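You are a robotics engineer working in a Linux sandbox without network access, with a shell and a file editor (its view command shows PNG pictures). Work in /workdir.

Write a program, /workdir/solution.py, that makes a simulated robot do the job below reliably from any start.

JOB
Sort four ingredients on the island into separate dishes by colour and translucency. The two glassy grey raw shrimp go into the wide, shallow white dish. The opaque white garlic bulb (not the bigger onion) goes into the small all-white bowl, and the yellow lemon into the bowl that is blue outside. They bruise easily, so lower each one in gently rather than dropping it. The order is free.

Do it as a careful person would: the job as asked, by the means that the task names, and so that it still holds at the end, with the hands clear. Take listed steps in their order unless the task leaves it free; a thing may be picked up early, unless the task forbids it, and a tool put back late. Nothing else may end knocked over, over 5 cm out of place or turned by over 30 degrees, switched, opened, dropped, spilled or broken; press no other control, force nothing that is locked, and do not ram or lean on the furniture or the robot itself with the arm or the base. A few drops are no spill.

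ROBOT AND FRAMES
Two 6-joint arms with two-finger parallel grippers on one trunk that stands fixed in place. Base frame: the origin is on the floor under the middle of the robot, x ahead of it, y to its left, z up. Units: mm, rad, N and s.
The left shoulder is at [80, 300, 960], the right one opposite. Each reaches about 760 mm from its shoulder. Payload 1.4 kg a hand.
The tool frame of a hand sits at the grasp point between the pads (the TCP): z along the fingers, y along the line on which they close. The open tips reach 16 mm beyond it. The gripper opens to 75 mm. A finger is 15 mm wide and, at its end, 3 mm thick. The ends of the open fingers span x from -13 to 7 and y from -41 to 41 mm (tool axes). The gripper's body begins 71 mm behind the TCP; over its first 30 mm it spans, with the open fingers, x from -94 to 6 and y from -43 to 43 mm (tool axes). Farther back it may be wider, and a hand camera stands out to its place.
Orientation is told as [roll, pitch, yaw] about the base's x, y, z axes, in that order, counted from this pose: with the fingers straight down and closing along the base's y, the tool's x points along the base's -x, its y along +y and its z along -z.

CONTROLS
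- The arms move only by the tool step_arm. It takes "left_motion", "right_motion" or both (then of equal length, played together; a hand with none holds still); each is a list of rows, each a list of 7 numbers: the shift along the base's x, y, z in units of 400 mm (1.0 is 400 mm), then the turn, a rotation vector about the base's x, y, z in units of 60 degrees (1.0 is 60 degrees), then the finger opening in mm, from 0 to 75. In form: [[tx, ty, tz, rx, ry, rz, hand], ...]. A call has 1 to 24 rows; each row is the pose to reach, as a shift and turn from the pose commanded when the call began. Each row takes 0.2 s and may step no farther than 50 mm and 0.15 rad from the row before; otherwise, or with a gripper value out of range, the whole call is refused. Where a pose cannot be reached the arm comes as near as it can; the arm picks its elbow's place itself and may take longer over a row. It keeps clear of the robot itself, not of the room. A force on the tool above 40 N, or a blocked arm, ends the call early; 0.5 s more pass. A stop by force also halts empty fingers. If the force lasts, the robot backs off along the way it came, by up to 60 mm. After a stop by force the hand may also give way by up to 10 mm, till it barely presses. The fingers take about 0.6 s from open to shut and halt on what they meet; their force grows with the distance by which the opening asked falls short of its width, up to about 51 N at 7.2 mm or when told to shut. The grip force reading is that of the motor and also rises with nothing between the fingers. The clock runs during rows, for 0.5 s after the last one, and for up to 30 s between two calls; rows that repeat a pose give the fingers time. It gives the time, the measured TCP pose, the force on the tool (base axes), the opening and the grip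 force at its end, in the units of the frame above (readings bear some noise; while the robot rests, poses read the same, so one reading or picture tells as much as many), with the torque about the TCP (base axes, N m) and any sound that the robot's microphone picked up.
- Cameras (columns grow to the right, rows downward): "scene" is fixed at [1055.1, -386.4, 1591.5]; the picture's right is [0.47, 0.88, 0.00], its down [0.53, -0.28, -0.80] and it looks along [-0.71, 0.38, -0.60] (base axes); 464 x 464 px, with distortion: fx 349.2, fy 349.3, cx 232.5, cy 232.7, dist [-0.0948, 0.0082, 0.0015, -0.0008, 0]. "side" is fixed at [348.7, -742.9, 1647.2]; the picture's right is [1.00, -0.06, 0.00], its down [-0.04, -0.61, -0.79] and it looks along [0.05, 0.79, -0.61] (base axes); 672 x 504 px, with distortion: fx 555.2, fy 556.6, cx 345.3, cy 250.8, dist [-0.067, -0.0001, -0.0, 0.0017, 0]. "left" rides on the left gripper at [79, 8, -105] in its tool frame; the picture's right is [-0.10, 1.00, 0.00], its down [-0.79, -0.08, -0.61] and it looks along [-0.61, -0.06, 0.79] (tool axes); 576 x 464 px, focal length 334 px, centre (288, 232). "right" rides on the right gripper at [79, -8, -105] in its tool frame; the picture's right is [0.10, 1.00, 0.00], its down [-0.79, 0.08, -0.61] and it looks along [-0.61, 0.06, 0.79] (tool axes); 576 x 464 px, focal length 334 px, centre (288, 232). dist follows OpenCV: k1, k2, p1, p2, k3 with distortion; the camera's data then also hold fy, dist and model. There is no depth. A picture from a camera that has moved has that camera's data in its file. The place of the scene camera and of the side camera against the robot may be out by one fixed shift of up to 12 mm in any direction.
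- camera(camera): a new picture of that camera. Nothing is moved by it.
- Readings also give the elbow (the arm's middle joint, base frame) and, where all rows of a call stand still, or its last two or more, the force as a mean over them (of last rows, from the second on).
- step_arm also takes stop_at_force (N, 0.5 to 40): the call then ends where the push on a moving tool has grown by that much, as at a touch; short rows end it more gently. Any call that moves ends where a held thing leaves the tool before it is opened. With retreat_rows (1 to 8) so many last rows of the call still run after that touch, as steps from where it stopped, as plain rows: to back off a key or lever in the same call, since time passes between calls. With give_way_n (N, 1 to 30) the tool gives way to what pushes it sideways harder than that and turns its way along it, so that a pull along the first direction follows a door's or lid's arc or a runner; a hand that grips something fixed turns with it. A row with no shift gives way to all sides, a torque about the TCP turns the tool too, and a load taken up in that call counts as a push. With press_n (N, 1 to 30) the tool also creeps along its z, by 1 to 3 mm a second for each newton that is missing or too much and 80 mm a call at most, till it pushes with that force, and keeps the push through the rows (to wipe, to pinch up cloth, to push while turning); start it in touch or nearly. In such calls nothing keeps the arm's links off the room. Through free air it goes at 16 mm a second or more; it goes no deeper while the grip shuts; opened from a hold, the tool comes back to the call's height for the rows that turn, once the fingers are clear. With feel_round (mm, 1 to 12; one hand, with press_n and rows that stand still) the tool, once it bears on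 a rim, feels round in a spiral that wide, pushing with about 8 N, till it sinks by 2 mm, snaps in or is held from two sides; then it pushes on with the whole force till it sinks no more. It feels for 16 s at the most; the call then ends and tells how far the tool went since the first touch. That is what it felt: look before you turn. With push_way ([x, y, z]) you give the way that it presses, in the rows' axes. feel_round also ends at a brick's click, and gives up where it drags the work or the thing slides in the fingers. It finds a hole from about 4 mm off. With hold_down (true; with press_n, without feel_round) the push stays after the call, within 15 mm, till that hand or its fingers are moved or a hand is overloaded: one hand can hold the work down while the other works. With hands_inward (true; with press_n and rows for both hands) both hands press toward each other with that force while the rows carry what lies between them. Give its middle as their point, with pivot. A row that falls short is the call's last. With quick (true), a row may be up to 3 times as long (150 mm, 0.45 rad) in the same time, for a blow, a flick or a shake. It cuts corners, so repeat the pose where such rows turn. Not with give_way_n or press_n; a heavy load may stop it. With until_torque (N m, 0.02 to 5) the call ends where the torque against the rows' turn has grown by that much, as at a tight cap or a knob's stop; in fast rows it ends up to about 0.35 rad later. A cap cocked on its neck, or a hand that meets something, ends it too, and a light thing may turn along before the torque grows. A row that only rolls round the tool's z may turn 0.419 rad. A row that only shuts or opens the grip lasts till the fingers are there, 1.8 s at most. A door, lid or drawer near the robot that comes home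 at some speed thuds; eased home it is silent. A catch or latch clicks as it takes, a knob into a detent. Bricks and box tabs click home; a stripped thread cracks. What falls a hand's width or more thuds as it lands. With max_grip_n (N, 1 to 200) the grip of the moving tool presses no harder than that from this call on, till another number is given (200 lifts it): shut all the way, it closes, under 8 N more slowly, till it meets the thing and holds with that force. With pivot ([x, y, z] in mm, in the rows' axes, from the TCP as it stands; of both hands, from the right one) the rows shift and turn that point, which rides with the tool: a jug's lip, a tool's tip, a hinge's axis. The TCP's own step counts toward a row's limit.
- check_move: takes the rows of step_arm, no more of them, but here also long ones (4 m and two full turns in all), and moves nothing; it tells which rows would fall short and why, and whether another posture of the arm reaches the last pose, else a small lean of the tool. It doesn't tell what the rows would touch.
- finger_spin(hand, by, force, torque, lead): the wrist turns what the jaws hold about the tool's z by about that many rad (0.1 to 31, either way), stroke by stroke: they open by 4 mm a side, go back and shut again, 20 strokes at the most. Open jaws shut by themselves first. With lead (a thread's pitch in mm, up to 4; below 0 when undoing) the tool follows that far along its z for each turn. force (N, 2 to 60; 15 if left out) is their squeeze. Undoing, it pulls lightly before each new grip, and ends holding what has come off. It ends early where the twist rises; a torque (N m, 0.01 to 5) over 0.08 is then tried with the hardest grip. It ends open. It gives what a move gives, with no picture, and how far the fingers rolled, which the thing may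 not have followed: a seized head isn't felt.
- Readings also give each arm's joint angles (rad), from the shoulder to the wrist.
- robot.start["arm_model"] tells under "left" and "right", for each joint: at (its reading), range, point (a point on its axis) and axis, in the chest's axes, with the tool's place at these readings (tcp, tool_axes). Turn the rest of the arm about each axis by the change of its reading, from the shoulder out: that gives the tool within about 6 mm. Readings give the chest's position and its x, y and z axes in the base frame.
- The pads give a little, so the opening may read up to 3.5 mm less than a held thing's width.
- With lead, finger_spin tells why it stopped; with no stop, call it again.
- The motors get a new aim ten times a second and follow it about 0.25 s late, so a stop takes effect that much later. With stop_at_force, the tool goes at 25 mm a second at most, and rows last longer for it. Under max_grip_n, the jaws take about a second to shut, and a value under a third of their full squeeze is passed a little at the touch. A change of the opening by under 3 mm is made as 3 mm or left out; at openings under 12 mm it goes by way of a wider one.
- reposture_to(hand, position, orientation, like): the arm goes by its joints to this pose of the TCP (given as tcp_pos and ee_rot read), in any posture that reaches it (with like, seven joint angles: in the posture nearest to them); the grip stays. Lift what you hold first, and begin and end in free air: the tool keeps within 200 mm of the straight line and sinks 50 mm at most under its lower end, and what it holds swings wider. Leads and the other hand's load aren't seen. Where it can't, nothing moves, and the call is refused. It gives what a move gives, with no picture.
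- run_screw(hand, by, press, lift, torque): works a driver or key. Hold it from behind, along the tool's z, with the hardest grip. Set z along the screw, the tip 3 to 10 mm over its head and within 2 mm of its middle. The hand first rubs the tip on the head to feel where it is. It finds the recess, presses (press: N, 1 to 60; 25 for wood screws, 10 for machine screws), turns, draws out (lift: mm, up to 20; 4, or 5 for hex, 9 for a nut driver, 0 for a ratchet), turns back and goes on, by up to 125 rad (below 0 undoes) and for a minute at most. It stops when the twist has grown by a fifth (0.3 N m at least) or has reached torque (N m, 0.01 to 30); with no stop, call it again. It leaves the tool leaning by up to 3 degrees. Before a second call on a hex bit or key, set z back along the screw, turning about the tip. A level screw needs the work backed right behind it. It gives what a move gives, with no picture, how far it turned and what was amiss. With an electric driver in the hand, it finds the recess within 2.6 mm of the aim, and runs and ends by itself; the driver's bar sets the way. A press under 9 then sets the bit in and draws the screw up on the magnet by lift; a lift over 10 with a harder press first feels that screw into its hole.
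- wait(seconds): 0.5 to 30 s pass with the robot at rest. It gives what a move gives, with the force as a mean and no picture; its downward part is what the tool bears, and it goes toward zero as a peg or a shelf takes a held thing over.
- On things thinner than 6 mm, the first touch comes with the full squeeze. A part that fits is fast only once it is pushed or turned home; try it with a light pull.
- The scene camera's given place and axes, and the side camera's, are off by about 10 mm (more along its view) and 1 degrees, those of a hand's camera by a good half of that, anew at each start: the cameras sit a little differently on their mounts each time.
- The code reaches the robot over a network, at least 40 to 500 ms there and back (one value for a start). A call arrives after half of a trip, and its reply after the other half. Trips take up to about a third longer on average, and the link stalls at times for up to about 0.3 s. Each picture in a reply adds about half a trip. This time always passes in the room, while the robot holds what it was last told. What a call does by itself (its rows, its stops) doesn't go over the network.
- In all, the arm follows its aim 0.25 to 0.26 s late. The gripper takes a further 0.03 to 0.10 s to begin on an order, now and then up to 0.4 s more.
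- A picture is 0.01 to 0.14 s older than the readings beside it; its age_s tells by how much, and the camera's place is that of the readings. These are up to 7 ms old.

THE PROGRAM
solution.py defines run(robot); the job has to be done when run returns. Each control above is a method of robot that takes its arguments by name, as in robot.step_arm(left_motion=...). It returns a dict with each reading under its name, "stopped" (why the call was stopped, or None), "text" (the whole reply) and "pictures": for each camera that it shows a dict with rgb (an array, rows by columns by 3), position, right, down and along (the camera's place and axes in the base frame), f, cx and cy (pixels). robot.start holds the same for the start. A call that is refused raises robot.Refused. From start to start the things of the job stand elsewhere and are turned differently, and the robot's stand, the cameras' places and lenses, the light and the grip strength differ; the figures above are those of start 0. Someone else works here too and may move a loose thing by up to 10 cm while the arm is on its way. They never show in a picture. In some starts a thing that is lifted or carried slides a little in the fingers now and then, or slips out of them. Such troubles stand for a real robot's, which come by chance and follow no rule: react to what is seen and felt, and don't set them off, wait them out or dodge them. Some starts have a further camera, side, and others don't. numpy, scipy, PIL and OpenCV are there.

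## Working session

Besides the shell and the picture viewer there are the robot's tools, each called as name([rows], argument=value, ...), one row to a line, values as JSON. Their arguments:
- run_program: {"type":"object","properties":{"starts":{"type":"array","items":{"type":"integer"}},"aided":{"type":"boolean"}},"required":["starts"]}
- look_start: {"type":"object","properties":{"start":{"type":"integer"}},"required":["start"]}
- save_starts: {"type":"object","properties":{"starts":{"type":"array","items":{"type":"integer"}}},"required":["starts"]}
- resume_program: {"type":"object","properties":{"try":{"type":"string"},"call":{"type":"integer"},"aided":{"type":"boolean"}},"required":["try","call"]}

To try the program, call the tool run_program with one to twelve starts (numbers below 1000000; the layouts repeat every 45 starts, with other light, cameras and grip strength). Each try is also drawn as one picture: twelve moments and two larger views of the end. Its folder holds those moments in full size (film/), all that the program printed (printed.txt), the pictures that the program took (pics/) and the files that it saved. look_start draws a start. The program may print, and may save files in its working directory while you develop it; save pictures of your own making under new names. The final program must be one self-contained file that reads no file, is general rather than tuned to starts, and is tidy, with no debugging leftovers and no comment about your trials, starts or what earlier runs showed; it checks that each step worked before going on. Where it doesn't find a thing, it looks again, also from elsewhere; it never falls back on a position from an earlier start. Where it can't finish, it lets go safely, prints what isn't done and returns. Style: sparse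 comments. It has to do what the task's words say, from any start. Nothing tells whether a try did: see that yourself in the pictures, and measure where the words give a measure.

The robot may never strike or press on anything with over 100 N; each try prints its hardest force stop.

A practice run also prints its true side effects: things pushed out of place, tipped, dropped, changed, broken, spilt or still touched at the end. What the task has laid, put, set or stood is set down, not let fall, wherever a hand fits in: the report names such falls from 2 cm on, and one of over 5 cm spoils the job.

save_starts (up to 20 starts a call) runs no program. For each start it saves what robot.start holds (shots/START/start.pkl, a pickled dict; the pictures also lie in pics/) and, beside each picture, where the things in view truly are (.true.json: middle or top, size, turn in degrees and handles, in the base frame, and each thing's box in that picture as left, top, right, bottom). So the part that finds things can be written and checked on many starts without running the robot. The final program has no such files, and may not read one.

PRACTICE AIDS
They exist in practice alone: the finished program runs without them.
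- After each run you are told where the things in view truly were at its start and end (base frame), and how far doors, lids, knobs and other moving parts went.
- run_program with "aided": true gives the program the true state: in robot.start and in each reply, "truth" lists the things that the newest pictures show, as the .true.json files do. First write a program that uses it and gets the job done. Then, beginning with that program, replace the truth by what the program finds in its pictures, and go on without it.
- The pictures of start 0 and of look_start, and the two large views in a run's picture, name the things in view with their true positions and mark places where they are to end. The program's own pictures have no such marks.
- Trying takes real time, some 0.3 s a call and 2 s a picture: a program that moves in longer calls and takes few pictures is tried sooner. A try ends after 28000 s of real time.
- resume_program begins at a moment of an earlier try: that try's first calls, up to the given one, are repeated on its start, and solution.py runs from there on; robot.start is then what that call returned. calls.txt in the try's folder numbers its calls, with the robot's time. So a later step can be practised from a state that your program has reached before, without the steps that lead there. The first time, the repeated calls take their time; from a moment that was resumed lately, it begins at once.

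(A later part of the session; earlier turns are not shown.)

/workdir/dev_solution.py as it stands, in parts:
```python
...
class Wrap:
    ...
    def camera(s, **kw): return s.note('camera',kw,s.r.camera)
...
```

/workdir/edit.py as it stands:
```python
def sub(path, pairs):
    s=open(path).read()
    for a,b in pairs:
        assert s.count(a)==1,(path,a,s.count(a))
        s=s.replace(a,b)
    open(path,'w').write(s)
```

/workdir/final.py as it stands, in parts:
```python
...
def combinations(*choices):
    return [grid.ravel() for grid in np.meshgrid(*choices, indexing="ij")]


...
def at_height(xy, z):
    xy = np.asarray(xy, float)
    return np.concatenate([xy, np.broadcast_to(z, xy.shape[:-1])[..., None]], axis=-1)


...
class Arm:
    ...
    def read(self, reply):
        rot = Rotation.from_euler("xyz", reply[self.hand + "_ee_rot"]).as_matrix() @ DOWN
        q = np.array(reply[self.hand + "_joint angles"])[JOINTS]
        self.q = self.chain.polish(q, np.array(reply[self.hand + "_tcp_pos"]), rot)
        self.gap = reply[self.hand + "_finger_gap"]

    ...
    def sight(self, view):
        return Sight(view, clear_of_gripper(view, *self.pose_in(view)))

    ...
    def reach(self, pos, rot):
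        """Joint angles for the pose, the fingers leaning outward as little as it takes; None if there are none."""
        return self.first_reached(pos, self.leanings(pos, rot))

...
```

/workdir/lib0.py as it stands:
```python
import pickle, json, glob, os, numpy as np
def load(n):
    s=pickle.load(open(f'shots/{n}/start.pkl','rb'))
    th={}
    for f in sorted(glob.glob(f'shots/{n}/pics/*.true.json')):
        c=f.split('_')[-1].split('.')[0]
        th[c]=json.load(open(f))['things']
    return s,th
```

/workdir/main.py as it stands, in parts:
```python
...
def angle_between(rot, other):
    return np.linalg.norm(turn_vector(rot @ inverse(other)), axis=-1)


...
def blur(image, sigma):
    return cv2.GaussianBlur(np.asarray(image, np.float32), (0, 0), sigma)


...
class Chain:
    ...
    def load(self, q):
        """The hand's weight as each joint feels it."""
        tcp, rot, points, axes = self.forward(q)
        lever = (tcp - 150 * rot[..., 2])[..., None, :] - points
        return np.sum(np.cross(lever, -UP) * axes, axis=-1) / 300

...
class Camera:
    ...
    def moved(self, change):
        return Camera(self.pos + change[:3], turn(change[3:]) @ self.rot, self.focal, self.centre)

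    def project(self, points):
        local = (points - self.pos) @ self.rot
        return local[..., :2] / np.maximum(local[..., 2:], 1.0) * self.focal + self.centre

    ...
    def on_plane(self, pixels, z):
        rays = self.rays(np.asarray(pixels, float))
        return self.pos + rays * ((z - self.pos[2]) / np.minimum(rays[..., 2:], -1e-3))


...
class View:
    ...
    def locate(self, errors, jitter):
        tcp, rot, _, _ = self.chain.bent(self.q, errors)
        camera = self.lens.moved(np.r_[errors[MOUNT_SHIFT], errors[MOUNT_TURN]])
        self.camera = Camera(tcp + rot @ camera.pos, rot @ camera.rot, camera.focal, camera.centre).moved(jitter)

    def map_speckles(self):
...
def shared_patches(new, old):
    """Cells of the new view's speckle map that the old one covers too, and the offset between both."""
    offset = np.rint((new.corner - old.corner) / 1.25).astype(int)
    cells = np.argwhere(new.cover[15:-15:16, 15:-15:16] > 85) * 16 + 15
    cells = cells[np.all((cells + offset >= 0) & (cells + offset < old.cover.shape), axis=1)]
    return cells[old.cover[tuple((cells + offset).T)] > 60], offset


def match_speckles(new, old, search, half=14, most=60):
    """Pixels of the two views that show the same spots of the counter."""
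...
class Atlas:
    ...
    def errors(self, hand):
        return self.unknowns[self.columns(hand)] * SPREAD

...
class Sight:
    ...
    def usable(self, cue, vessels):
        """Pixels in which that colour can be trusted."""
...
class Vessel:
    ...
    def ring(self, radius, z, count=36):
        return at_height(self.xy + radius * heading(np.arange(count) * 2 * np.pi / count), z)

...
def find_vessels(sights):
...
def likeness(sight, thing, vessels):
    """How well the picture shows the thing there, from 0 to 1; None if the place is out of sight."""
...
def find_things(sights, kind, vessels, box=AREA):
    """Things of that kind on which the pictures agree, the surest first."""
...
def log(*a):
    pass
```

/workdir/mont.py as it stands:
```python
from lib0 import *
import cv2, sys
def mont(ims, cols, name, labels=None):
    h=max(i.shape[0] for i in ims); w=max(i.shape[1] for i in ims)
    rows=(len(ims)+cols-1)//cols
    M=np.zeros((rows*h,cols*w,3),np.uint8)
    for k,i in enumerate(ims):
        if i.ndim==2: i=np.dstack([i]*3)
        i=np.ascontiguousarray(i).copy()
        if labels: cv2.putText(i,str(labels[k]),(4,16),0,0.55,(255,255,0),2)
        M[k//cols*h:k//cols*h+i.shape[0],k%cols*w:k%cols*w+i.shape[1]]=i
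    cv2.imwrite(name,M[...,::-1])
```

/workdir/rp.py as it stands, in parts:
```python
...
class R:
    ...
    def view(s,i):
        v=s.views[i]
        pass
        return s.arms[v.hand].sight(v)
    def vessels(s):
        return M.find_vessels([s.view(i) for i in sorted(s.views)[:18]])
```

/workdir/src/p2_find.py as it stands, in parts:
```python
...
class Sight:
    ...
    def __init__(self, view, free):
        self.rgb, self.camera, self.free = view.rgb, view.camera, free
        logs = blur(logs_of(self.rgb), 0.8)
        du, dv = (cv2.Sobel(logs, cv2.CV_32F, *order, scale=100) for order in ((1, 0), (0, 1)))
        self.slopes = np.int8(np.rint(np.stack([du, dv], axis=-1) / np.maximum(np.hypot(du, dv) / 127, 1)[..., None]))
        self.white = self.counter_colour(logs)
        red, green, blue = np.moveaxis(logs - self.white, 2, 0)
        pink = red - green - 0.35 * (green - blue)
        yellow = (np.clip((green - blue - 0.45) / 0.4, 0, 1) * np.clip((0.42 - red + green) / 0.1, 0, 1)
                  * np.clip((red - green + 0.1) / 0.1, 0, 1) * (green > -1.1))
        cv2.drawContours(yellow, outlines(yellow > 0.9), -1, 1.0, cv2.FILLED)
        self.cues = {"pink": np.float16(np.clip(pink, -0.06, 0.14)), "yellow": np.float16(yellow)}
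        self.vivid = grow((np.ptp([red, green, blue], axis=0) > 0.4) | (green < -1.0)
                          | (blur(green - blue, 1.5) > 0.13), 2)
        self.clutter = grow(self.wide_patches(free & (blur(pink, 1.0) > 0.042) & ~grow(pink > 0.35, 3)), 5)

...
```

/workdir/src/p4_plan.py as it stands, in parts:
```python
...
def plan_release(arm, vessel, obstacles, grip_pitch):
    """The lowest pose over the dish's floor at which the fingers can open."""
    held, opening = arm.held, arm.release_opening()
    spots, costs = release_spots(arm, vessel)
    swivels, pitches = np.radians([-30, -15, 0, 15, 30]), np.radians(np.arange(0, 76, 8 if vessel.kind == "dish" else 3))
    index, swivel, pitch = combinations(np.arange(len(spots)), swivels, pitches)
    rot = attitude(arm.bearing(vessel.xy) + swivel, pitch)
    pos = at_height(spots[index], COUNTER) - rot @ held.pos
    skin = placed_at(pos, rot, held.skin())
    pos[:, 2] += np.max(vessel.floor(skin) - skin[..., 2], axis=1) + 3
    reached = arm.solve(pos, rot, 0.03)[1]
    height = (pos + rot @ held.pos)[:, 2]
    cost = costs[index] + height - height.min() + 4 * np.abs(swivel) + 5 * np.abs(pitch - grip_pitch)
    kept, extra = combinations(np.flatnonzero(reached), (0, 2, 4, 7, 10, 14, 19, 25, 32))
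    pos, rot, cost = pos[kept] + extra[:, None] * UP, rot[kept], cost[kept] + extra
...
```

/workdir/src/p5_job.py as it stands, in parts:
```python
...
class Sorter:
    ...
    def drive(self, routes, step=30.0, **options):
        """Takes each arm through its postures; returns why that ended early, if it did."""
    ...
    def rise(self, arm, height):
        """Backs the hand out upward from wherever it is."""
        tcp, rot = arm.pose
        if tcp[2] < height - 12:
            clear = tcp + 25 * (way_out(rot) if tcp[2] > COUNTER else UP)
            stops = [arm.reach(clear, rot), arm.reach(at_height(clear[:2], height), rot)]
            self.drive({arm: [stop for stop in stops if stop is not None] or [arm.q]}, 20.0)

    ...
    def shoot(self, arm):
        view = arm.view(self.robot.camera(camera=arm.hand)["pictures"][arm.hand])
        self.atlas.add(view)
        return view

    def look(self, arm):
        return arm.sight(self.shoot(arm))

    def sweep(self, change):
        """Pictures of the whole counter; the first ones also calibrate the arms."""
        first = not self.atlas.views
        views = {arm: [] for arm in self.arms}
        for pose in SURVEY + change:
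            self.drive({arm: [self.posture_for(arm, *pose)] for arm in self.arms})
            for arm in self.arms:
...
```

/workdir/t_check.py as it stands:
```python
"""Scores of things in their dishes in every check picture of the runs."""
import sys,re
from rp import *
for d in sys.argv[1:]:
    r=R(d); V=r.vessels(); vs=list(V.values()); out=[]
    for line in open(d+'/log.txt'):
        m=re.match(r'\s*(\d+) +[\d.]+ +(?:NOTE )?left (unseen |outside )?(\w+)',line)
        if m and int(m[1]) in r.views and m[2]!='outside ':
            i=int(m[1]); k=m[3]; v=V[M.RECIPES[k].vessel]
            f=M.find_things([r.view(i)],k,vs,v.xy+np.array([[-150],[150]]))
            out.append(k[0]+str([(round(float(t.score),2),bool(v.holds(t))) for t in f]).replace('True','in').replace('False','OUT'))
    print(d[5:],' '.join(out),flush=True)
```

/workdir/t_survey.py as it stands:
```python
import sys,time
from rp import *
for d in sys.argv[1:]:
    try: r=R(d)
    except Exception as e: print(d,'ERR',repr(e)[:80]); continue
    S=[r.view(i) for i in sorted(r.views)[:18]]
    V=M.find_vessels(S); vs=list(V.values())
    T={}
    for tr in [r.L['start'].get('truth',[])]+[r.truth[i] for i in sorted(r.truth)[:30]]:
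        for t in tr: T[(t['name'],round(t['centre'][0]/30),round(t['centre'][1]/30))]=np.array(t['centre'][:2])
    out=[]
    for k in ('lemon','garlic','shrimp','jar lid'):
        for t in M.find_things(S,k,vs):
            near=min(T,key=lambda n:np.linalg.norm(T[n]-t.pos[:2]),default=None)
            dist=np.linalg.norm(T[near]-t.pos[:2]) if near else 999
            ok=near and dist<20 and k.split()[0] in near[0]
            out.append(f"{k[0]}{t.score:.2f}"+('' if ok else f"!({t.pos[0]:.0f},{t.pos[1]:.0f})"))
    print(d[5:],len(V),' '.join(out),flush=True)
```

```bash
cd /workdir && cp -r src src_v4 && python3 t_check.py runs/019* runs/020* runs/022* > /tmp/check_before.txt; python3 - <<'E'
from edit import sub
sub('src/p2_find.py',[("""        pink = red - green - 0.35 * (green - blue)
""","""        unclipped = np.clip((252 - blur(self.rgb.max(axis=2), 1.0)) / 10, 0, 1)
        pink = (red - green - 0.35 * (green - blue)) * unclipped
""")])
E
./build.sh; python3 t_check.py runs/019* runs/020* runs/022* > /tmp/check_after.txt; paste -d'\n' /tmp/check_before.txt /tmp/check_after.txt | uniq
```

```text
019_start70 l[(0.79, in)] g[(0.86, in)] s[(0.95, in)] s[(0.91, in), (0.81, in)]
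019_start71 l[(0.95, in)] g[(0.76, in)] s[(0.92, in)] s[(0.94, in), (0.76, in)]
019_start72 l[(0.95, in)] g[(0.75, in)] s[(0.92, in), (0.86, OUT)] s[(0.93, in), (0.86, in)]
019_start73 l[(0.9, in)] g[(0.88, in)] s[(0.83, in)] s[(0.92, in), (0.9, in)]
019_start74 l[(0.89, in)] g[(0.8, in)] s[(0.95, in), (0.87, OUT)] s[(0.94, in), (0.89, in)]
019_start75 l[(0.77, in)] g[(0.75, in)] s[(0.91, in)] s[(0.89, in), (0.72, in)]
019_start75 l[(0.77, in)] g[(0.75, in)] s[(0.92, in)] s[(0.89, in), (0.72, in)]
020_start76 l[(0.84, in)] g[(0.87, in)] s[(0.94, in)] s[(0.95, in), (0.92, in)]
020_start76 l[(0.84, in)] g[(0.87, in)] s[(0.94, in)] s[(0.96, in), (0.92, in)]
020_start77 l[(0.97, in)] g[(0.77, in)] s[(0.9, in)] s[(0.94, in), (0.9, in)]
020_start78 l[(0.94, in)] g[(0.7, in)] s[(0.94, in)] s[(0.72, in), (0.69, in)]
020_start78 l[(0.94, in)] g[(0.7, in)] s[(0.94, in)] s[(0.91, in), (0.9, in)]
020_start79 l[(0.87, in)] g[(0.85, in)] s[(0.95, in), (0.86, OUT)] s[(0.82, in), (0.69, in)]
020_start79 l[(0.87, in)] g[(0.85, in)] s[(0.95, in), (0.86, OUT)] s[(0.93, in), (0.88, in)]
020_start80 l[(0.87, in)] g[(0.73, in)] s[(0.93, in)] s[(0.96, in), (0.94, in)]
020_start81 l[(0.87, in)] g[(0.82, in)] s[(0.95, in)] s[(0.92, in), (0.91, in)]
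020_start82 l[(0.98, in)] g[(0.71, in)] s[(0.92, in)] s[(0.87, in), (0.76, in)]
020_start83 l[(0.96, in)] g[(0.83, in)] s[(0.84, in), (0.8, OUT)]
020_start84 l[(0.84, in)] g[(0.82, in)] s[(0.94, in), (0.91, OUT)] s[(0.95, in), (0.95, in)]
020_start85 l[(0.98, in)] g[(0.83, in)] s[(0.93, in)] s[(0.95, in), (0.94, in)]
022_start83 l[(0.97, in)] g[(0.86, in)] s[(0.95, in), (0.81, OUT)] s[(0.86, in), (0.78, in)]
022_start83 l[(0.97, in)] g[(0.86, in)] s[(0.95, in), (0.81, OUT)] s[(0.87, in), (0.83, in)]
022_start86 l[(0.84, in)] g[(0.79, in)] s[(0.91, in)] s[(0.95, in), (0.93, in)]
022_start86 l[(0.84, in)] g[(0.79, in)] s[(0.91, in)] s[(0.96, in), (0.94, in)]
022_start87 l[(0.82, in)] g[(0.76, in)] s[(0.93, in)] s[(0.91, in), (0.88, in)]
022_start87 l[(0.82, in)] g[(0.76, in)] s[(0.93, in)] s[(0.91, in), (0.89, in)]
022_start88 l[(0.9, in)] g[(0.81, in)] s[(0.91, in), (0.79, in)] s[(0.92, in), (0.9, in)]
022_start88 l[(0.9, in)] g[(0.81, in)] s[(0.93, in)] s[(0.92, in), (0.9, in)]
022_start89 l[(0.97, in)] g[(0.86, in)] s[(0.96, in)] s[(0.93, in), (0.93, in)]
022_start90 l[(0.87, in)] g[(0.8, in)] s[(0.92, in)] s[(0.91, in), (0.84, in)]
022_start90 l[(0.87, in)] g[(0.8, in)] s[(0.92, in)] s[(0.93, in), (0.9, in)]
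022_start91 l[(0.88, in)] g[(0.84, in)] s[(0.94, in)] s[(0.94, in), (0.9, in)]
022_start91 l[(0.88, in)] g[(0.84, in)] s[(0.94, in)] s[(0.93, in), (0.9, in)]
022_start92 l[(0.89, in)] g[(0.79, in)] s[(0.95, in)] s[(0.93, in), (0.85, in)]
022_start92 l[(0.89, in)] g[(0.79, in)] s[(0.95, in)] s[(0.93, in), (0.88, in)]
```

```bash
cd /workdir && cat t_d.py; grep -n -A12 "== garlic" runs/020_start80/log.txt | head -5; awk '$1>=60 && $1<=78' runs/020_start80/log.txt | cut -c1-200; python3 - <<'E'
from rp import *
r=R('runs/020_start80')
print({k:v.xy for k,v in r.vessels().items()})
for t in r.truth[76]: print(t['name'],t['centre'])
E
```

```text
from rp import *
from mont import mont
ims=[]
for name,i in ((78,79),(80,76)):
    r=R(name); V=r.vessels(); vs=list(V.values()); s=r.view(i)
    im=s.rgb.copy()
    for t in M.find_things([s],'garlic',vs):
        print(t.pos.round(),t.score)
        cv2.polylines(im,[cv2.convexHull(np.int32(s.camera.project(t.skin())))],True,(255,0,0))
    ims+= [im,np.dstack([np.uint8((s.cues['pink'].astype(float)+.06)*1270)*s.usable('pink',vs)]*3)]
mont(ims,2,'view/a.png',list(range(4)))
64: 53  88.2 == garlic right [ 384. -546.  931.]
65- 54  92.4   drive l 14 [ 261.8  340.1 1080.7] miss [1.8 0.1 0.7] F [0.1, 0.4, -0.5] gap 74.8 0.1 
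66- 55  95.2   drive r 11 [ 363.4 -523.1 1041.3] miss [-0.5  2.2  1.3] F [-6.3, 5.0, -5.0] gap 75.0 0.0 
67- 56  95.2   spot garlic [([-0.2, -1.8, 0.0], 0, 1, np.float64(0.91))]
68- 56  95.2   grip (array([ 381. , -546. ,  931.4]), array([  0., -20., -30.]), np.float64(2.5))
 60 102.0   drive r 10 [ 379.  -545.3  939.8] miss [-0.2 -0.4  4.4] F [0.0, -0.3, 0.7] gap 75.0 0.1 
 61 103.2   drive r 3 [ 378.7 -544.3  933.3] miss [-0.9  0.4  3. ] F [-2.3, 1.7, 0.2] gap 75.0 0.0 
 62 104.4   drive r 3 [ 378.7 -544.3  931.7] miss [-1.4  0.9  2.5] F [-2.6, 1.6, 0.1] gap 75.0 0.0 
 62 104.4   crept [-0.9  0.8  0.3]
 63 107.0   drive r 3 [ 380.1 -546.   931.4] miss [-0.  -0.8  2.2] F [-1.0, 0.7, 0.8] gap 53.9 13.1 
 64 109.3   drive r 9 [ 371.7 -539.8  973.9] miss [-0.1  0.8 -8.8] F [1.0, 0.0, -2.2] gap 53.9 13.9 
 65 113.6   drive r 18 [ 540.9 -327.3 1053.4] miss [-1.3 -1.2  1.4] F [-7.6, 0.6, -5.2] gap 53.9 14.2 
 66 113.6   slide 1.0
 66 113.6   rim [-0.1  1.4] 0.81
 66 113.6   release [ 555.9 -333.4  942.9] [ 0.   0.  32.5] [  0. -21.  -4.] 0.3
 67 115.7   drive r 4 [ 549.8 -331.4 1022. ] miss [-0.1  1.7  3.1] F [7.1, 0.4, 3.8] gap 53.9 13.8 
 67 115.7   crept [-0.1  1.7  3.1]
 68 115.7   slide 2.0
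 69 119.8   drive r 15 [ 554.7 -333.1  940.5] miss [-1.5  0.7 -6.5] F [7.1, -0.4, 2.1] gap 53.9 14.0 
 70 121.0   drive r 3 [ 554.9 -333.3  940.5] miss [-2.1  1.  -8. ] F [6.1, 0.5, 1.6] gap 53.9 13.9 
 71 122.2   drive r 3 [ 556.5 -333.5  941.3] miss [-1.1  1.1 -8.7] F [6.3, -0.4, 0.4] gap 53.9 13.5 
 71 122.2   crept [ 0.6  0.3 -1.7]
 72 123.5   drive r 3 [ 556.4 -333.9  941.3] miss [-1.2  0.7 -8.7] F [2.8, 1.7, -0.3] gap 62.9 0.0 
 73 126.1   drive r 10 [ 550.8 -332.3 1023.1] miss [0.8 1.1 4.2] F [-10.0, 0.8, -5.7] gap 62.9 0.1 
 74 127.9   drive r 5 [ 550.2 -331.1 1042.3] miss [4.7 0.8 2.3] F [0.7, 0.1, -0.9] gap 62.9 0.1 
 75 129.9   drive r 7 [ 427.9 -318.6 1110.8] miss [-1.8 -1.4  0.8] F [5.1, -0.7, 5.2] gap 74.8 0.0 
 76 129.9   spot garlic [([-42.8, 4.5, 0.0], -26, 1, np.float64(0.73))]
 76 129.9   left garlic [ 516. -329.  939.]
 76 129.9   grip (array([ 386.3, -340.3,  926. ]), array([  0., -10.,  36.]), np.float64(9.1))
 76 129.9 == shrimp right [ 387. -328.  916.]
 77 133.1   drive r 9 [ 373.8 -329.2 1039.1] miss [ 2.2  0.2 -0.9] F [3.1, -1.0, 3.0] gap 74.8 0.0 
 78 133.1   spot shrimp [([-0.4, -0.3, 0.0], 3, 0, np.float64(0.91))]
 78 133.1   grip (array([ 386.6, -340.7,  926. ]), array([ -0., -10.,  38.]), np.float64(9.6))
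{'white bowl': array([ 557.16707681, -336.95955296]), 'dish': array([ 467.27599463, -107.65297541]), 'blue bowl': array([712.39268935,  88.97922016])}
garlic bulb [566.0, -327.0, 944.0]
cereal bowl [562.0, -329.0, 944.0]
lemon [720.0, 107.0, 947.0]
cereal bowl [711.0, 98.0, 944.0]
peeled shrimp [393.0, -321.0, 916.0]
shrimp dish [470.0, -100.0, 932.0]
peeled shrimp [578.0, 123.0, 916.0]
lid [490.0, -580.0, 1004.0]
oregano jar [490.0, -580.0, 960.0]
lid [460.0, -650.0, 1004.0]
paprika jar [460.0, -650.0, 960.0]
bamboo chopping board [621.0, 472.0, 915.0]
salt shaker [480.0, -720.0, 954.0]
```

```bash
cd /workdir && python3 t_d.py
```

```text
[ 628. -236.  939.] 0.6980644757136796
[ 515. -332.  939.] 0.7288206056274036
```

View /workdir/view/a.png

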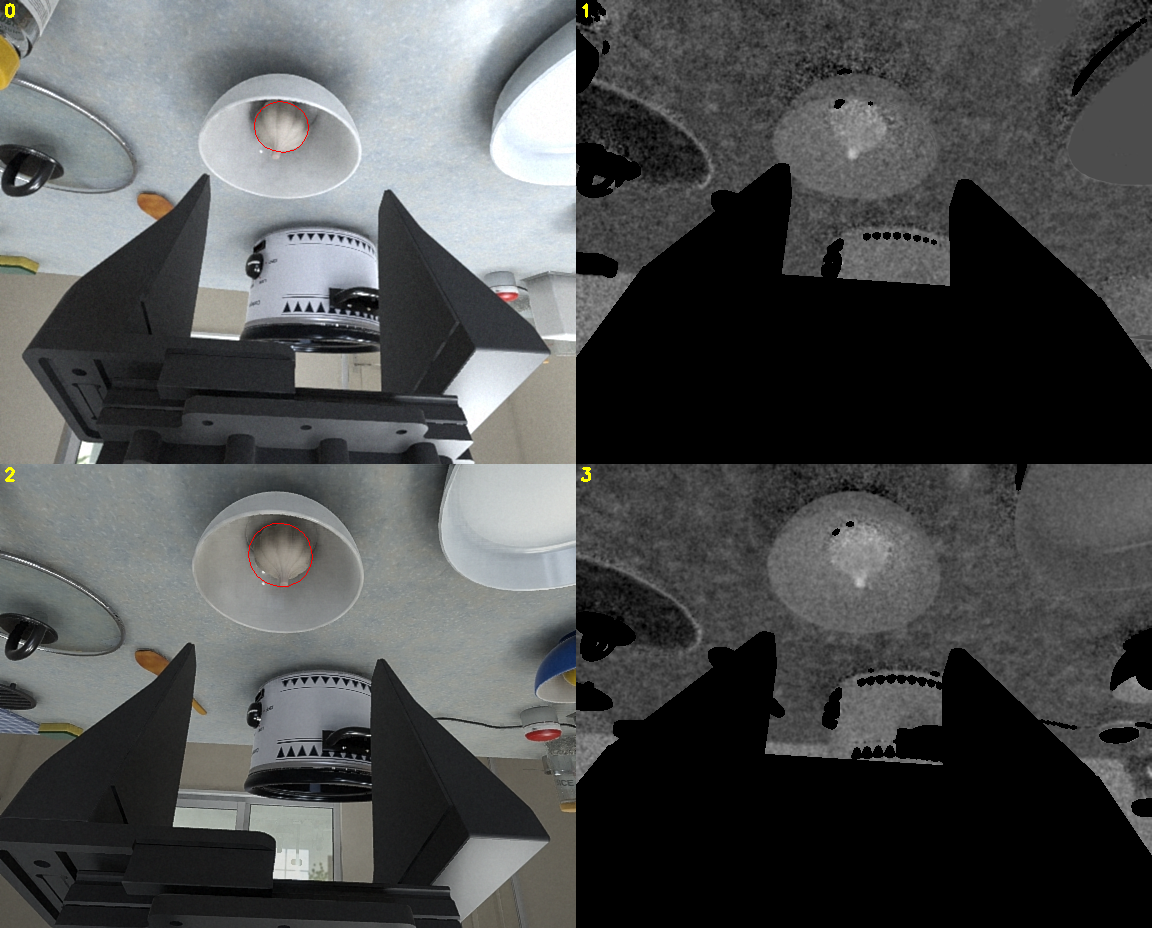

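```bash
cd /workdir && cat > t_d.py <<'E'
from rp import *
from mont import mont
ims=[]
for name,i in ((80,76),(80,68),(80,78),(78,79)):
    r=R(name); V=r.vessels(); vs=list(V.values()); s=r.view(i)
    im=s.rgb.copy()
    v=r.views[i]; cam=v.camera
    print(i,cam.pos.round(1),v.matched)
    v.locate(r.S.atlas.errors(v.hand),np.zeros(6)); print('  model',v.camera.pos.round(1),np.degrees(M.angle_between(cam.rot,v.camera.rot)))
    for t in r.truth[i]:
        if 'garlic' in t['name']:
            print(t)
            cv2.circle(im,tuple(np.int32(cam.project(np.array(t['centre'])))),4,(0,255,0),-1)
    for x in vs:
        cv2.polylines(im,[np.int32(cam.project(x.ring(x.radius,x.top)))],True,(255,0,0))
    ims+= [im]
mont(ims,2,'view/a.png',list(range(4)))
E
python3 t_d.py
```

```text
76 [ 316.8 -319.5 1173.5] 0
  model [ 316.8 -319.5 1173.5] 0.0
{'name': 'garlic bulb', 'centre': [566.0, -327.0, 944.0], 'size': [56.0, 56.0, 51.0], 'yaw': -179.0, 'tilt': 0, 'foot_top_z': [918.0, 969.0]}
68 [ 437.8 -331.2 1085.5] 138
  model [ 438.6 -332.  1086. ] 0.29681152429811486
{'name': 'garlic bulb', 'centre': [556.0, -325.0, 1026.0], 'size': [56.0, 56.0, 51.0], 'yaw': -179.0, 'tilt': 4, 'foot_top_z': [999.0, 1054.0]}
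78 [ 306.5 -390.  1130.2] 209
  model [ 306.2 -389.6 1129.9] 0.14581209469568274
{'name': 'garlic bulb', 'centre': [566.0, -327.0, 944.0], 'size': [56.0, 56.0, 51.0], 'yaw': -179.0, 'tilt': 0, 'foot_top_z': [918.0, 969.0]}
79 [ 368.1 -270.4 1166.3] 197
  model [ 367.8 -270.3 1166.2] 0.1924297468523627
{'name': 'garlic bulb', 'centre': [634.0, -234.0, 944.0], 'size': [56.0, 56.0, 51.0], 'yaw': 105.0, 'tilt': 0, 'foot_top_z': [918.0, 969.0]}
```

View /workdir/view/a.png

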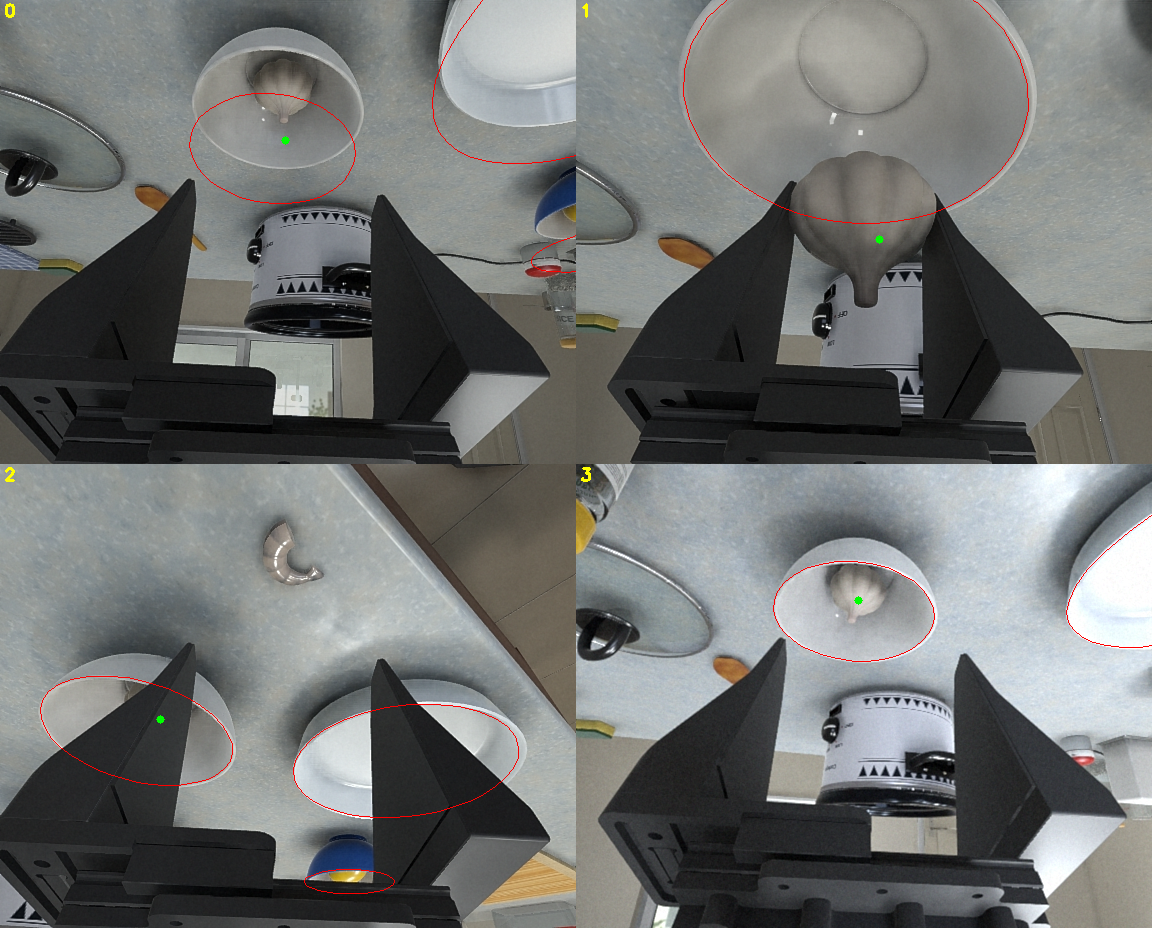

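```bash
cd /workdir && python3 - <<'E'
from rp import *
r=R('runs/020_start80')
for i in (73,74,75,76,77):
    n,kw,rep=r.L['calls'][i-1]
    print(i,n,{k:v for k,v in rep.items() if k not in('pictures','truth','text') and not k.startswith('left') and 'chest' not in k})
    if n=='camera':
        p=rep['pictures']['right']; print({k:v for k,v in p.items() if k!='rgb'}); print(rep['text'][:600])
    else: print(np.array(kw['right_motion']).round(3))
E
python3 - <<'E'
import glob,pickle
for d in sorted(glob.glob('/workdir/runs/0[12]*')):
    try: L=pickle.load(open(d+'/log.pkl','rb'))
    except Exception as e: continue
    ci=[i+1 for i,c in enumerate(L['calls']) if c[0]=='camera']
    z=[(ci[k],c[2]) for k,c in enumerate(L['cams']) if c[2]<25]
    if z: print(d[14:],len(ci),z)
E
```

```text
73 step_arm {'stopped': None, 'clock': 126.1, 'right_tcp_pos': [559.6, -327.8, 1033.7], 'right_ee_rot': [0.038, -0.505, -0.07], 'right_ft_force': [-10.0, 0.8, -5.7], 'right_wrist_torque': [0.03, -0.1, 0.02], 'right_finger_gap': 62.9, 'right_grasp_force': 0.1, 'right_joint angles': [-0.068, 0.723, 0.0, 0.649, 1.267, 1.532, 0.002], 'right_elbow': [254.0, -313.0, 1158.1], "right joints allow a turn about the tool's z of": [2.094, -2.094]}
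[[ 0.     0.     0.022 -0.    -0.004 -0.    62.9  ]
 [-0.001  0.     0.044 -0.    -0.008 -0.001 62.9  ]
 [-0.002  0.001  0.066 -0.    -0.011 -0.001 62.9  ]
 [-0.004  0.001  0.088 -0.    -0.015 -0.001 62.9  ]
 [-0.007  0.001  0.11  -0.001 -0.019 -0.001 62.9  ]
 [-0.011  0.002  0.131 -0.001 -0.023 -0.002 62.9  ]
 [-0.016  0.002  0.152 -0.001 -0.027 -0.002 62.9  ]
 [-0.019  0.003  0.166 -0.001 -0.029 -0.002 62.9  ]
 [-0.021  0.003  0.171 -0.001 -0.03  -0.002 62.9  ]
 [-0.021  0.003  0.173 -0.001 -0.031 -0.002 62.9  ]]
74 step_arm {'stopped': None, 'clock': 127.9, 'right_tcp_pos': [558.7, -326.6, 1053.2], 'right_ee_rot': [0.038, -0.527, -0.07], 'right_ft_force': [0.7, 0.1, -0.9], 'right_wrist_torque': [0.03, -0.19, 0.01], 'right_finger_gap': 62.9, 'right_grasp_force': 0.1, 'right_joint angles': [-0.066, 0.752, 0.0, 0.518, 1.344, 1.534, 0.002], 'right_elbow': [259.9, -313.1, 1153.1], "right joints allow a turn about the tool's z of": [2.094, -2.094]}
[[-0.006  0.002  0.037 -0.002 -0.029 -0.    62.9  ]
 [-0.012  0.004  0.074 -0.004 -0.058 -0.001 62.9  ]
 [-0.012  0.004  0.061 -0.002 -0.025 -0.001 62.9  ]
 [-0.012  0.004  0.055 -0.001 -0.013 -0.001 62.9  ]
 [-0.012  0.004  0.053 -0.001 -0.008 -0.001 62.9  ]]
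75 step_arm {'stopped': None, 'clock': 129.9, 'right_tcp_pos': [436.2, -314.7, 1120.4], 'right_ee_rot': [0.04, -0.511, -0.066], 'right_ft_force': [5.1, -0.7, 5.2], 'right_wrist_torque': [0.03, 0.11, 0.06], 'right_finger_gap': 74.8, 'right_grasp_force': 0.0, 'right_joint angles': [-0.056, 0.246, 0.0, 0.998, 1.386, 1.536, 0.009], 'right_elbow': [143.9, -305.2, 1215.8], "right joints allow a turn about the tool's z of": [2.094, -2.094]}
[[-0.05   0.008  0.047  0.    -0.004  0.    75.   ]
 [-0.105  0.015  0.088  0.    -0.009  0.    75.   ]
 [-0.164  0.022  0.124  0.    -0.013  0.001 75.   ]
 [-0.226  0.029  0.152  0.001 -0.018  0.001 75.   ]
 [-0.268  0.034  0.167  0.001 -0.021  0.001 75.   ]
 [-0.284  0.035  0.172  0.001 -0.022  0.001 75.   ]
 [-0.29   0.036  0.174  0.001 -0.022  0.001 75.   ]]
76 camera {'stopped': None, 'taken': ''}
{'position': array([ 316.8, -318.8, 1172. ]), 'right': array([-0.0374,  0.9993, -0.013 ]), 'down': array([0.3882, 0.0264, 0.9212]), 'along': array([ 0.9208,  0.0294, -0.3888]), 'f': 334.4, 'cx': 288.0, 'cy': 232.0, 'age_s': 0.028}
taken
77 step_arm {'stopped': None, 'clock': 133.1, 'right_tcp_pos': [386.2, -327.5, 1043.3], 'right_ee_rot': [-0.04, -0.248, 0.634], 'right_ft_force': [3.1, -1.0, 3.0], 'right_wrist_torque': [-0.02, 0.03, -0.01], 'right_finger_gap': 74.8, 'right_grasp_force': 0.0, 'right_joint angles': [-0.065, 0.173, 0.0, 1.368, 1.384, 1.443, -0.679], 'right_elbow': [125.0, -303.9, 1220.1], "right joints allow a turn about the tool's z of": [2.967, -1.396]}
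[[-0.019 -0.006 -0.029 -0.032  0.04   0.088 75.   ]
 [-0.038 -0.013 -0.057 -0.061  0.079  0.178 75.   ]
 [-0.057 -0.019 -0.085 -0.085  0.115  0.27  75.   ]
 [-0.076 -0.024 -0.112 -0.105  0.149  0.362 75.   ]
 [-0.096 -0.029 -0.138 -0.122  0.181  0.455 75.   ]
 [-0.115 -0.033 -0.164 -0.135  0.21   0.549 75.   ]
 [-0.128 -0.036 -0.18  -0.141  0.227  0.611 75.   ]
 [-0.133 -0.036 -0.187 -0.143  0.234  0.635 75.   ]
 [-0.135 -0.037 -0.189 -0.144  0.236  0.644 75.   ]]
010_start47 38 [(115, 0)]
010_start49 60 [(82, 17), (107, 0)]
010_start52 38 [(97, 19), (121, 0)]
010_start53 38 [(119, 0)]
010_start54 38 [(96, 0), (124, 14)]
010_start55 38 [(46, 22), (125, 0)]
010_start58 38 [(118, 0)]
010_start60 39 [(92, 0), (117, 0)]
011_start64 109 [(46, 0), (179, 0)]
011_start65 38 [(45, 0), (89, 15), (92, 14)]
012_start64 22 [(46, 0)]
013_start64 55 [(46, 0)]
014_start64 109 [(46, 0), (172, 0)]
015_start66 71 [(78, 23), (122, 0), (160, 7)]
015_start67 123 [(105, 0), (150, 22)]
015_start68 41 [(37, 10), (47, 14), (70, 0), (110, 6)]
015_start69 43 [(47, 0), (106, 7), (111, 0)]
019_start70 41 [(71, 0), (124, 24)]
019_start72 38 [(44, 0), (112, 15)]
019_start73 38 [(34, 21), (37, 21), (48, 0), (74, 20)]
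019_start74 39 [(47, 0), (97, 21)]
019_start75 39 [(46, 19)]
020_start76 38 [(46, 0), (74, 0)]
020_start77 38 [(44, 0)]
020_start78 38 [(47, 0)]
020_start79 42 [(48, 0), (131, 17)]
020_start80 38 [(45, 0), (76, 0), (113, 5)]
020_start82 40 [(44, 20), (48, 0), (71, 0), (96, 10), (125, 8)]
020_start83 36 [(47, 0), (49, 0), (54, 0), (77, 0)]
020_start85 42 [(44, 0), (131, 20)]
021_start83 38 [(49, 0), (73, 0), (97, 5)]
022_start83 40 [(47, 0), (73, 0), (119, 15)]
022_start86 39 [(49, 0), (73, 0), (115, 20)]
022_start87 40 [(70, 0), (118, 19)]
022_start88 40 [(49, 0), (72, 0), (93, 5), (95, 0)]
022_start89 39 [(52, 0), (79, 0)]
022_start91 38 [(45, 0), (117, 21)]
022_start92 39 [(46, 0)]
```

```bash
cd /workdir && cat > t_d.py <<'E'
from rp import *
from mont import mont
import sys
ims=[];lab=[]
for d in sorted(glob.glob('runs/019*')+glob.glob('runs/02[02]*')):
    r=R(d)
    z=[i for i,v in r.views.items() if v.matched<3]
    if not z: continue
    V=r.vessels(); vs=list(V.values())
    for i in z:
        v=r.views[i]; cam=v.camera; im=v.rgb.copy()
        for x in vs:
            cv2.polylines(im,[np.int32(cam.project(x.ring(x.radius,x.top)))],True,(255,0,0),2)
        ims.append(cv2.resize(im[:330],None,fx=.4,fy=.4,interpolation=cv2.INTER_AREA)); lab.append(d[-2:]+':'+str(i))
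mont(ims,5,'view/a.png',lab)
E
python3 t_d.py
```

```text
(no output)
```

View /workdir/view/a.png

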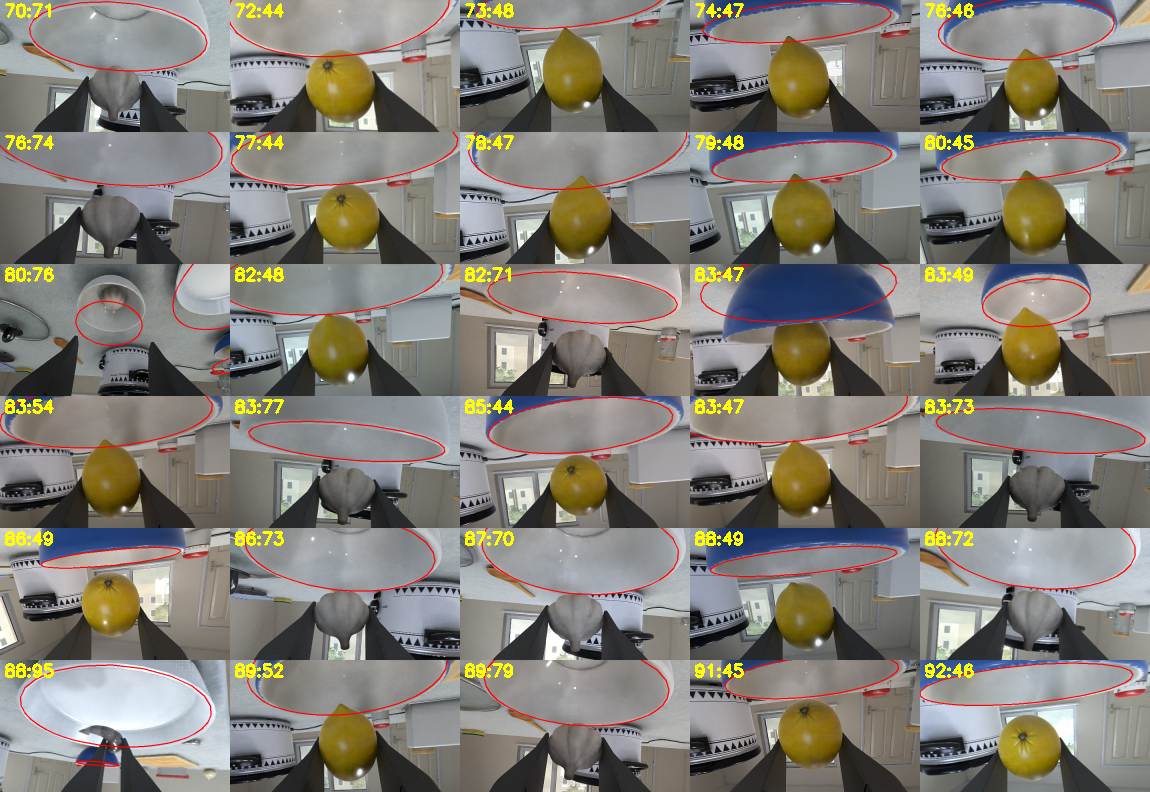

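```bash
cd /workdir && cat > t_d.py <<'E'
from rp import *
for d in sorted(glob.glob('runs/019*')+glob.glob('runs/02[02]*')):
    r=R(d); ids=sorted(r.views); out=[]
    for i in ids: r.views[i].map_speckles()
    ratio=[]
    for n,i in enumerate(ids):
        if n<18: continue
        v=r.views[i]
        sh=sorted((len(M.shared_patches(v,r.views[k])[0]) for k in ids[:n]),reverse=True)[:3]
        if v.matched<25: out.append((i,v.matched,sh[0]))
        else: ratio.append((round(v.matched/max(1,sum(min(s,60) for s in sh)),2),i,v.matched,sh[0]))
    print(d[5:],out,'lowest',min(ratio),flush=True)
r=R('runs/020_start80'); ids=sorted(r.views)
for i in ids: r.views[i].map_speckles()
v=r.views[76]
for k in sorted(ids[:18],key=lambda k:-len(M.shared_patches(v,r.views[k])[0]))[:4]:
    a,b=M.match_speckles(v,r.views[k],60)
    if len(a):
        spots=r.views[k].camera.on_plane(b,M.COUNTER)
        f=M.least_squares(lambda x:np.r_[(v.camera.moved(x).project(spots)-a).ravel(),x[:3]/50],np.zeros(6))
        print(k,len(a),f.x[:3].round(1),np.degrees(f.x[3:]).round(1),np.abs(f.fun).mean())
    else: print(k,0)
E
python3 t_d.py
```

```text
019_start70 [(71, 0, 89), (124, 24, 76)] lowest (0.31, 47, 56, 93)
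019_start71 [] lowest (0.17, 71, 29, 110)
019_start72 [(44, 0, 78), (112, 15, 98)] lowest (0.19, 88, 34, 104)
019_start73 [(34, 21, 15), (37, 21, 34), (48, 0, 0), (74, 20, 102)] lowest (0.17, 97, 30, 100)
019_start74 [(47, 0, 0), (97, 21, 116)] lowest (0.27, 73, 49, 95)
019_start75 [(46, 19, 91)] lowest (0.15, 95, 27, 122)
020_start76 [(46, 0, 46), (74, 0, 74)] lowest (0.39, 121, 71, 93)
020_start77 [(44, 0, 34)] lowest (0.15, 91, 27, 101)
020_start78 [(47, 0, 54)] lowest (0.18, 115, 33, 135)
020_start79 [(48, 0, 0), (131, 17, 80)] lowest (0.15, 108, 27, 110)
020_start80 [(45, 0, 0), (76, 0, 156), (113, 5, 91)] lowest (0.25, 111, 45, 72)
020_start81 [] lowest (0.37, 92, 66, 131)
020_start82 [(44, 20, 24), (48, 0, 30), (71, 0, 40), (96, 10, 106), (125, 8, 72)] lowest (0.24, 122, 44, 73)
020_start83 [(47, 0, 10), (49, 0, 95), (54, 0, 44), (77, 0, 62)] lowest (0.25, 101, 45, 133)
020_start84 [] lowest (0.17, 90, 31, 115)
020_start85 [(44, 0, 42), (131, 20, 83)] lowest (0.24, 94, 43, 114)
022_start83 [(47, 0, 19), (73, 0, 27), (119, 15, 89)] lowest (0.25, 98, 45, 131)
022_start86 [(49, 0, 1), (73, 0, 81), (115, 20, 107)] lowest (0.17, 113, 31, 75)
022_start87 [(70, 0, 100), (118, 19, 107)] lowest (0.17, 46, 31, 86)
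022_start88 [(49, 0, 0), (72, 0, 99), (93, 5, 94), (95, 0, 106)] lowest (0.36, 37, 25, 56)
022_start89 [(52, 0, 54), (79, 0, 98)] lowest (0.22, 104, 39, 126)
022_start90 [] lowest (0.31, 109, 55, 89)
022_start91 [(45, 0, 0), (117, 21, 95)] lowest (0.24, 114, 43, 98)
022_start92 [(46, 0, 2)] lowest (0.16, 96, 29, 94)
26 1 [ 0. -0.  0.] [-2.4 -4.   1.4] 1.5240095694228498e-08
23 12 [ 3.4 -0.1 15.1] [-0.2 -3.9 -0.3] 0.2832876072245967
20 8 [7.9 1.3 1.5] [-1.5 -4.3 -0. ] 0.2285379936916976
29 5 [ 25.6 -13.8   8.5] [ 1.9 -2.5  1.5] 0.17428584547896794
```

```bash
cd /workdir && python3 - <<'E'
from edit import sub
sub('src/p5_job.py',[("""    def look(self, arm):
        return arm.sight(self.shoot(arm))
""","""    def look(self, arm):
        view = self.shoot(arm)
        if view.matched == 0 and arm.held is None:
            # The picture does not tie in with the counter: lift the hand a little, come back and take another.
            log('NOTE picture unmatched')  #DBG
            self.drive({arm: [arm.sent - (0, 0.02, 0.02, 0, 0, 0), arm.sent]})
            view = self.shoot(arm)
        return arm.sight(view)
"""),
("""arm.reach(at_height(clear[:2], height), rot)]""","""arm.reach(at_height(clear[:2], max(height, clear[2])), rot)]""")])
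sub('src/p4_plan.py',[("""    swivels, pitches = np.radians([-30, -15, 0, 15, 30]), np.radians(np.arange(0, 76, 8 if vessel.kind == "dish" else 3))
    index, swivel, pitch = combinations(np.arange(len(spots)), swivels, pitches)
""","""    index, swivel, pitch = combinations(np.arange(len(spots)), np.radians([-30, -15, 0, 15, 30]),
                                        np.radians(np.arange(0, 76, 8 if vessel.kind == "dish" else 3)))
""")])
E
./build.sh; awk 'length>120{print FILENAME": "FNR": "length}' final.py; wc final.py; python3 -m pyflakes final.py 2>&1 | head; python3 - <<'E'
import ast,re,collections
src=open('/workdir/final.py').read(); tree=ast.parse(src)
words=collections.Counter(re.findall(r'[A-Za-z_][A-Za-z_0-9]*',src))
for n in ast.walk(tree):
    if isinstance(n,(ast.FunctionDef,ast.ClassDef)) and words[n.name]<2: print('unused',n.name)
    if isinstance(n,ast.Name) and isinstance(n.ctx,ast.Store) and words[n.id]<2: print('unused name',n.id)
    if isinstance(n,ast.Attribute) and isinstance(n.ctx,ast.Store) and len(re.findall(r'\.'+n.attr+r'\b',src))<2: print('unused attr',n.attr)
for f in ast.walk(tree):
    if isinstance(f,ast.FunctionDef):
        st={n.id for n in ast.walk(f) if isinstance(n,ast.Name) and isinstance(n.ctx,ast.Store)}|{a.arg for a in f.args.args}
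        ld={n.id for n in ast.walk(f) if isinstance(n,ast.Name) and isinstance(n.ctx,ast.Load)}
        if st-ld-{'_','self'}: print(f.name,st-ld-{'_','self'})
E
grep -n "log(\|DBG\|open(" final.py | head
```

```text
 1670  9258 78626 final.py
python3.13: No module named pyflakes
unused apply
84:    return np.log(rgb.astype(np.float32) + 5)
228:        plain = ~grow(busy | ~plan.valid | (light < np.log(60)), 2)
403:        counter = ((np.ptp(colours, axis=1) < 0.35) & (colours.min(axis=1) > np.log(70))
```

```bash
cd /workdir && timeout 550 python3 t_survey.py runs/019* runs/020* runs/022*
```

```text
019_start70 3 l0.94 g0.90 s0.93 s0.93 j0.96 j0.96
019_start71 3 l0.97 g0.87 s0.92 s0.89 j0.66!(314,265)
019_start72 3 l0.94 g0.88 s0.91 s0.89 j0.96!(478,-582)
019_start73 3 l0.97 g0.90 s0.92 s0.87 j0.95
019_start74 3 l0.96 g0.89 s0.92 s0.91 j0.96 j0.96
019_start75 3 l0.94 g0.90 s0.89 s0.87 j0.96 j0.95
020_start76 3 l0.96 g0.91 s0.92 s0.89 j0.96
020_start77 3 l0.97 g0.89 s0.90 s0.86 j0.96!(457,-601) j0.68!(331,270)
020_start78 3 l0.96 g0.87 s0.93 s0.87 j0.96
020_start79 3 l0.97 g0.92 s0.92 s0.89 j0.95!(492,-382) j0.94!(461,-452)
020_start80 3 l0.96 g0.86 s0.93 s0.93
020_start81 3 l0.95 g0.85 s0.91 s0.89 j0.95!(454,-600)
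020_start82 3 l0.95 g0.87 s0.91 s0.86 j0.97 j0.95
020_start83 3 l0.97 g0.83 s0.93 s0.90 j0.96 j0.95
020_start84 3 l0.96 g0.90 s0.91 s0.91 j0.94!(450,-553) j0.64!(410,290)
020_start85 3 l0.96 g0.92 s0.90 s0.90 j0.95!(459,-450) j0.95!(490,-380)
022_start83 3 l0.96 g0.83 s0.93 s0.90 j0.96 j0.95
022_start86 3 l0.93 g0.89 s0.89 s0.86
022_start87 3 l0.94 g0.89 s0.90 s0.87 j0.96
022_start88 3 l0.98 g0.89 s0.92 s0.88 j0.95 j0.94
022_start89 3 l0.95 g0.93 s0.94 s0.89 j0.96 j0.95
022_start90 3 l0.97 g0.90 s0.92 s0.91 j0.96!(442,-430) j0.94!(411,-500)
022_start91 3 l0.95 g0.88 s0.90 s0.77 s0.67!(344,-1) j0.96!(489,-485) j0.95
022_start92 3 l0.90 g0.90 s0.93 s0.91 j0.95!(464,-546) j0.95!(494,-478)
```

```bash
cd /workdir && cat > t_d.py <<'E'
from rp import *
from mont import mont
r=R('runs/022_start91'); ids=sorted(r.views)[:18]
S=[r.view(i) for i in ids]; V=M.find_vessels(S); vs=list(V.values())
print({k:v.xy.round() for k,v in V.items()})
ims=[];lab=[]
for t in M.find_things(S,'shrimp',vs)[1:]:
    print(t.pos.round(),t.score)
    L=[(M.likeness(s,t,vs),k) for k,s in enumerate(S)]
    L=sorted([l for l in L if l[0] is not None],reverse=True); print([(round(a,2),ids[k]) for a,k in L])
    for a,k in L[:3]:
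        s=S[k]; u,v=np.int32(s.camera.project(t.pos))
        for im in (s.rgb,np.dstack([np.uint8((s.cues['pink'].astype(float)+.06)*1270)*s.usable('pink',vs)]*3)):
            im=np.pad(im,((60,60),(60,60),(0,0)))[v:v+120,u:u+120]
            ims.append(cv2.resize(im,None,fx=1.6,fy=1.6)); lab.append(ids[k])
mont(ims,6,'view/a.png',lab)
for t in r.L['start']['truth']:
    if 'shrimp' in t['name']: print(t['name'],t['centre'])
E
python3 t_d.py
```

```text
{'white bowl': array([ 599., -293.]), 'blue bowl': array([751., 189.]), 'dish': array([432.,  -3.])}
[ 417. -156.  916.] 0.7720178830747332
[(np.float64(0.91), 16), (np.float64(0.86), 13), (np.float64(0.71), 14), (np.float64(0.7), 11), (np.float64(0.67), 20), (np.float64(0.66), 5), (np.float64(0.63), 17)]
[344.  -1. 916.] 0.6650400220520641
[(np.float64(0.71), 13), (np.float64(0.62), 10), (np.float64(0.51), 11)]
peeled shrimp [416.0, -156.0, 916.0]
shrimp dish [429.0, 2.0, 932.0]
peeled shrimp [473.0, 275.0, 916.0]
```

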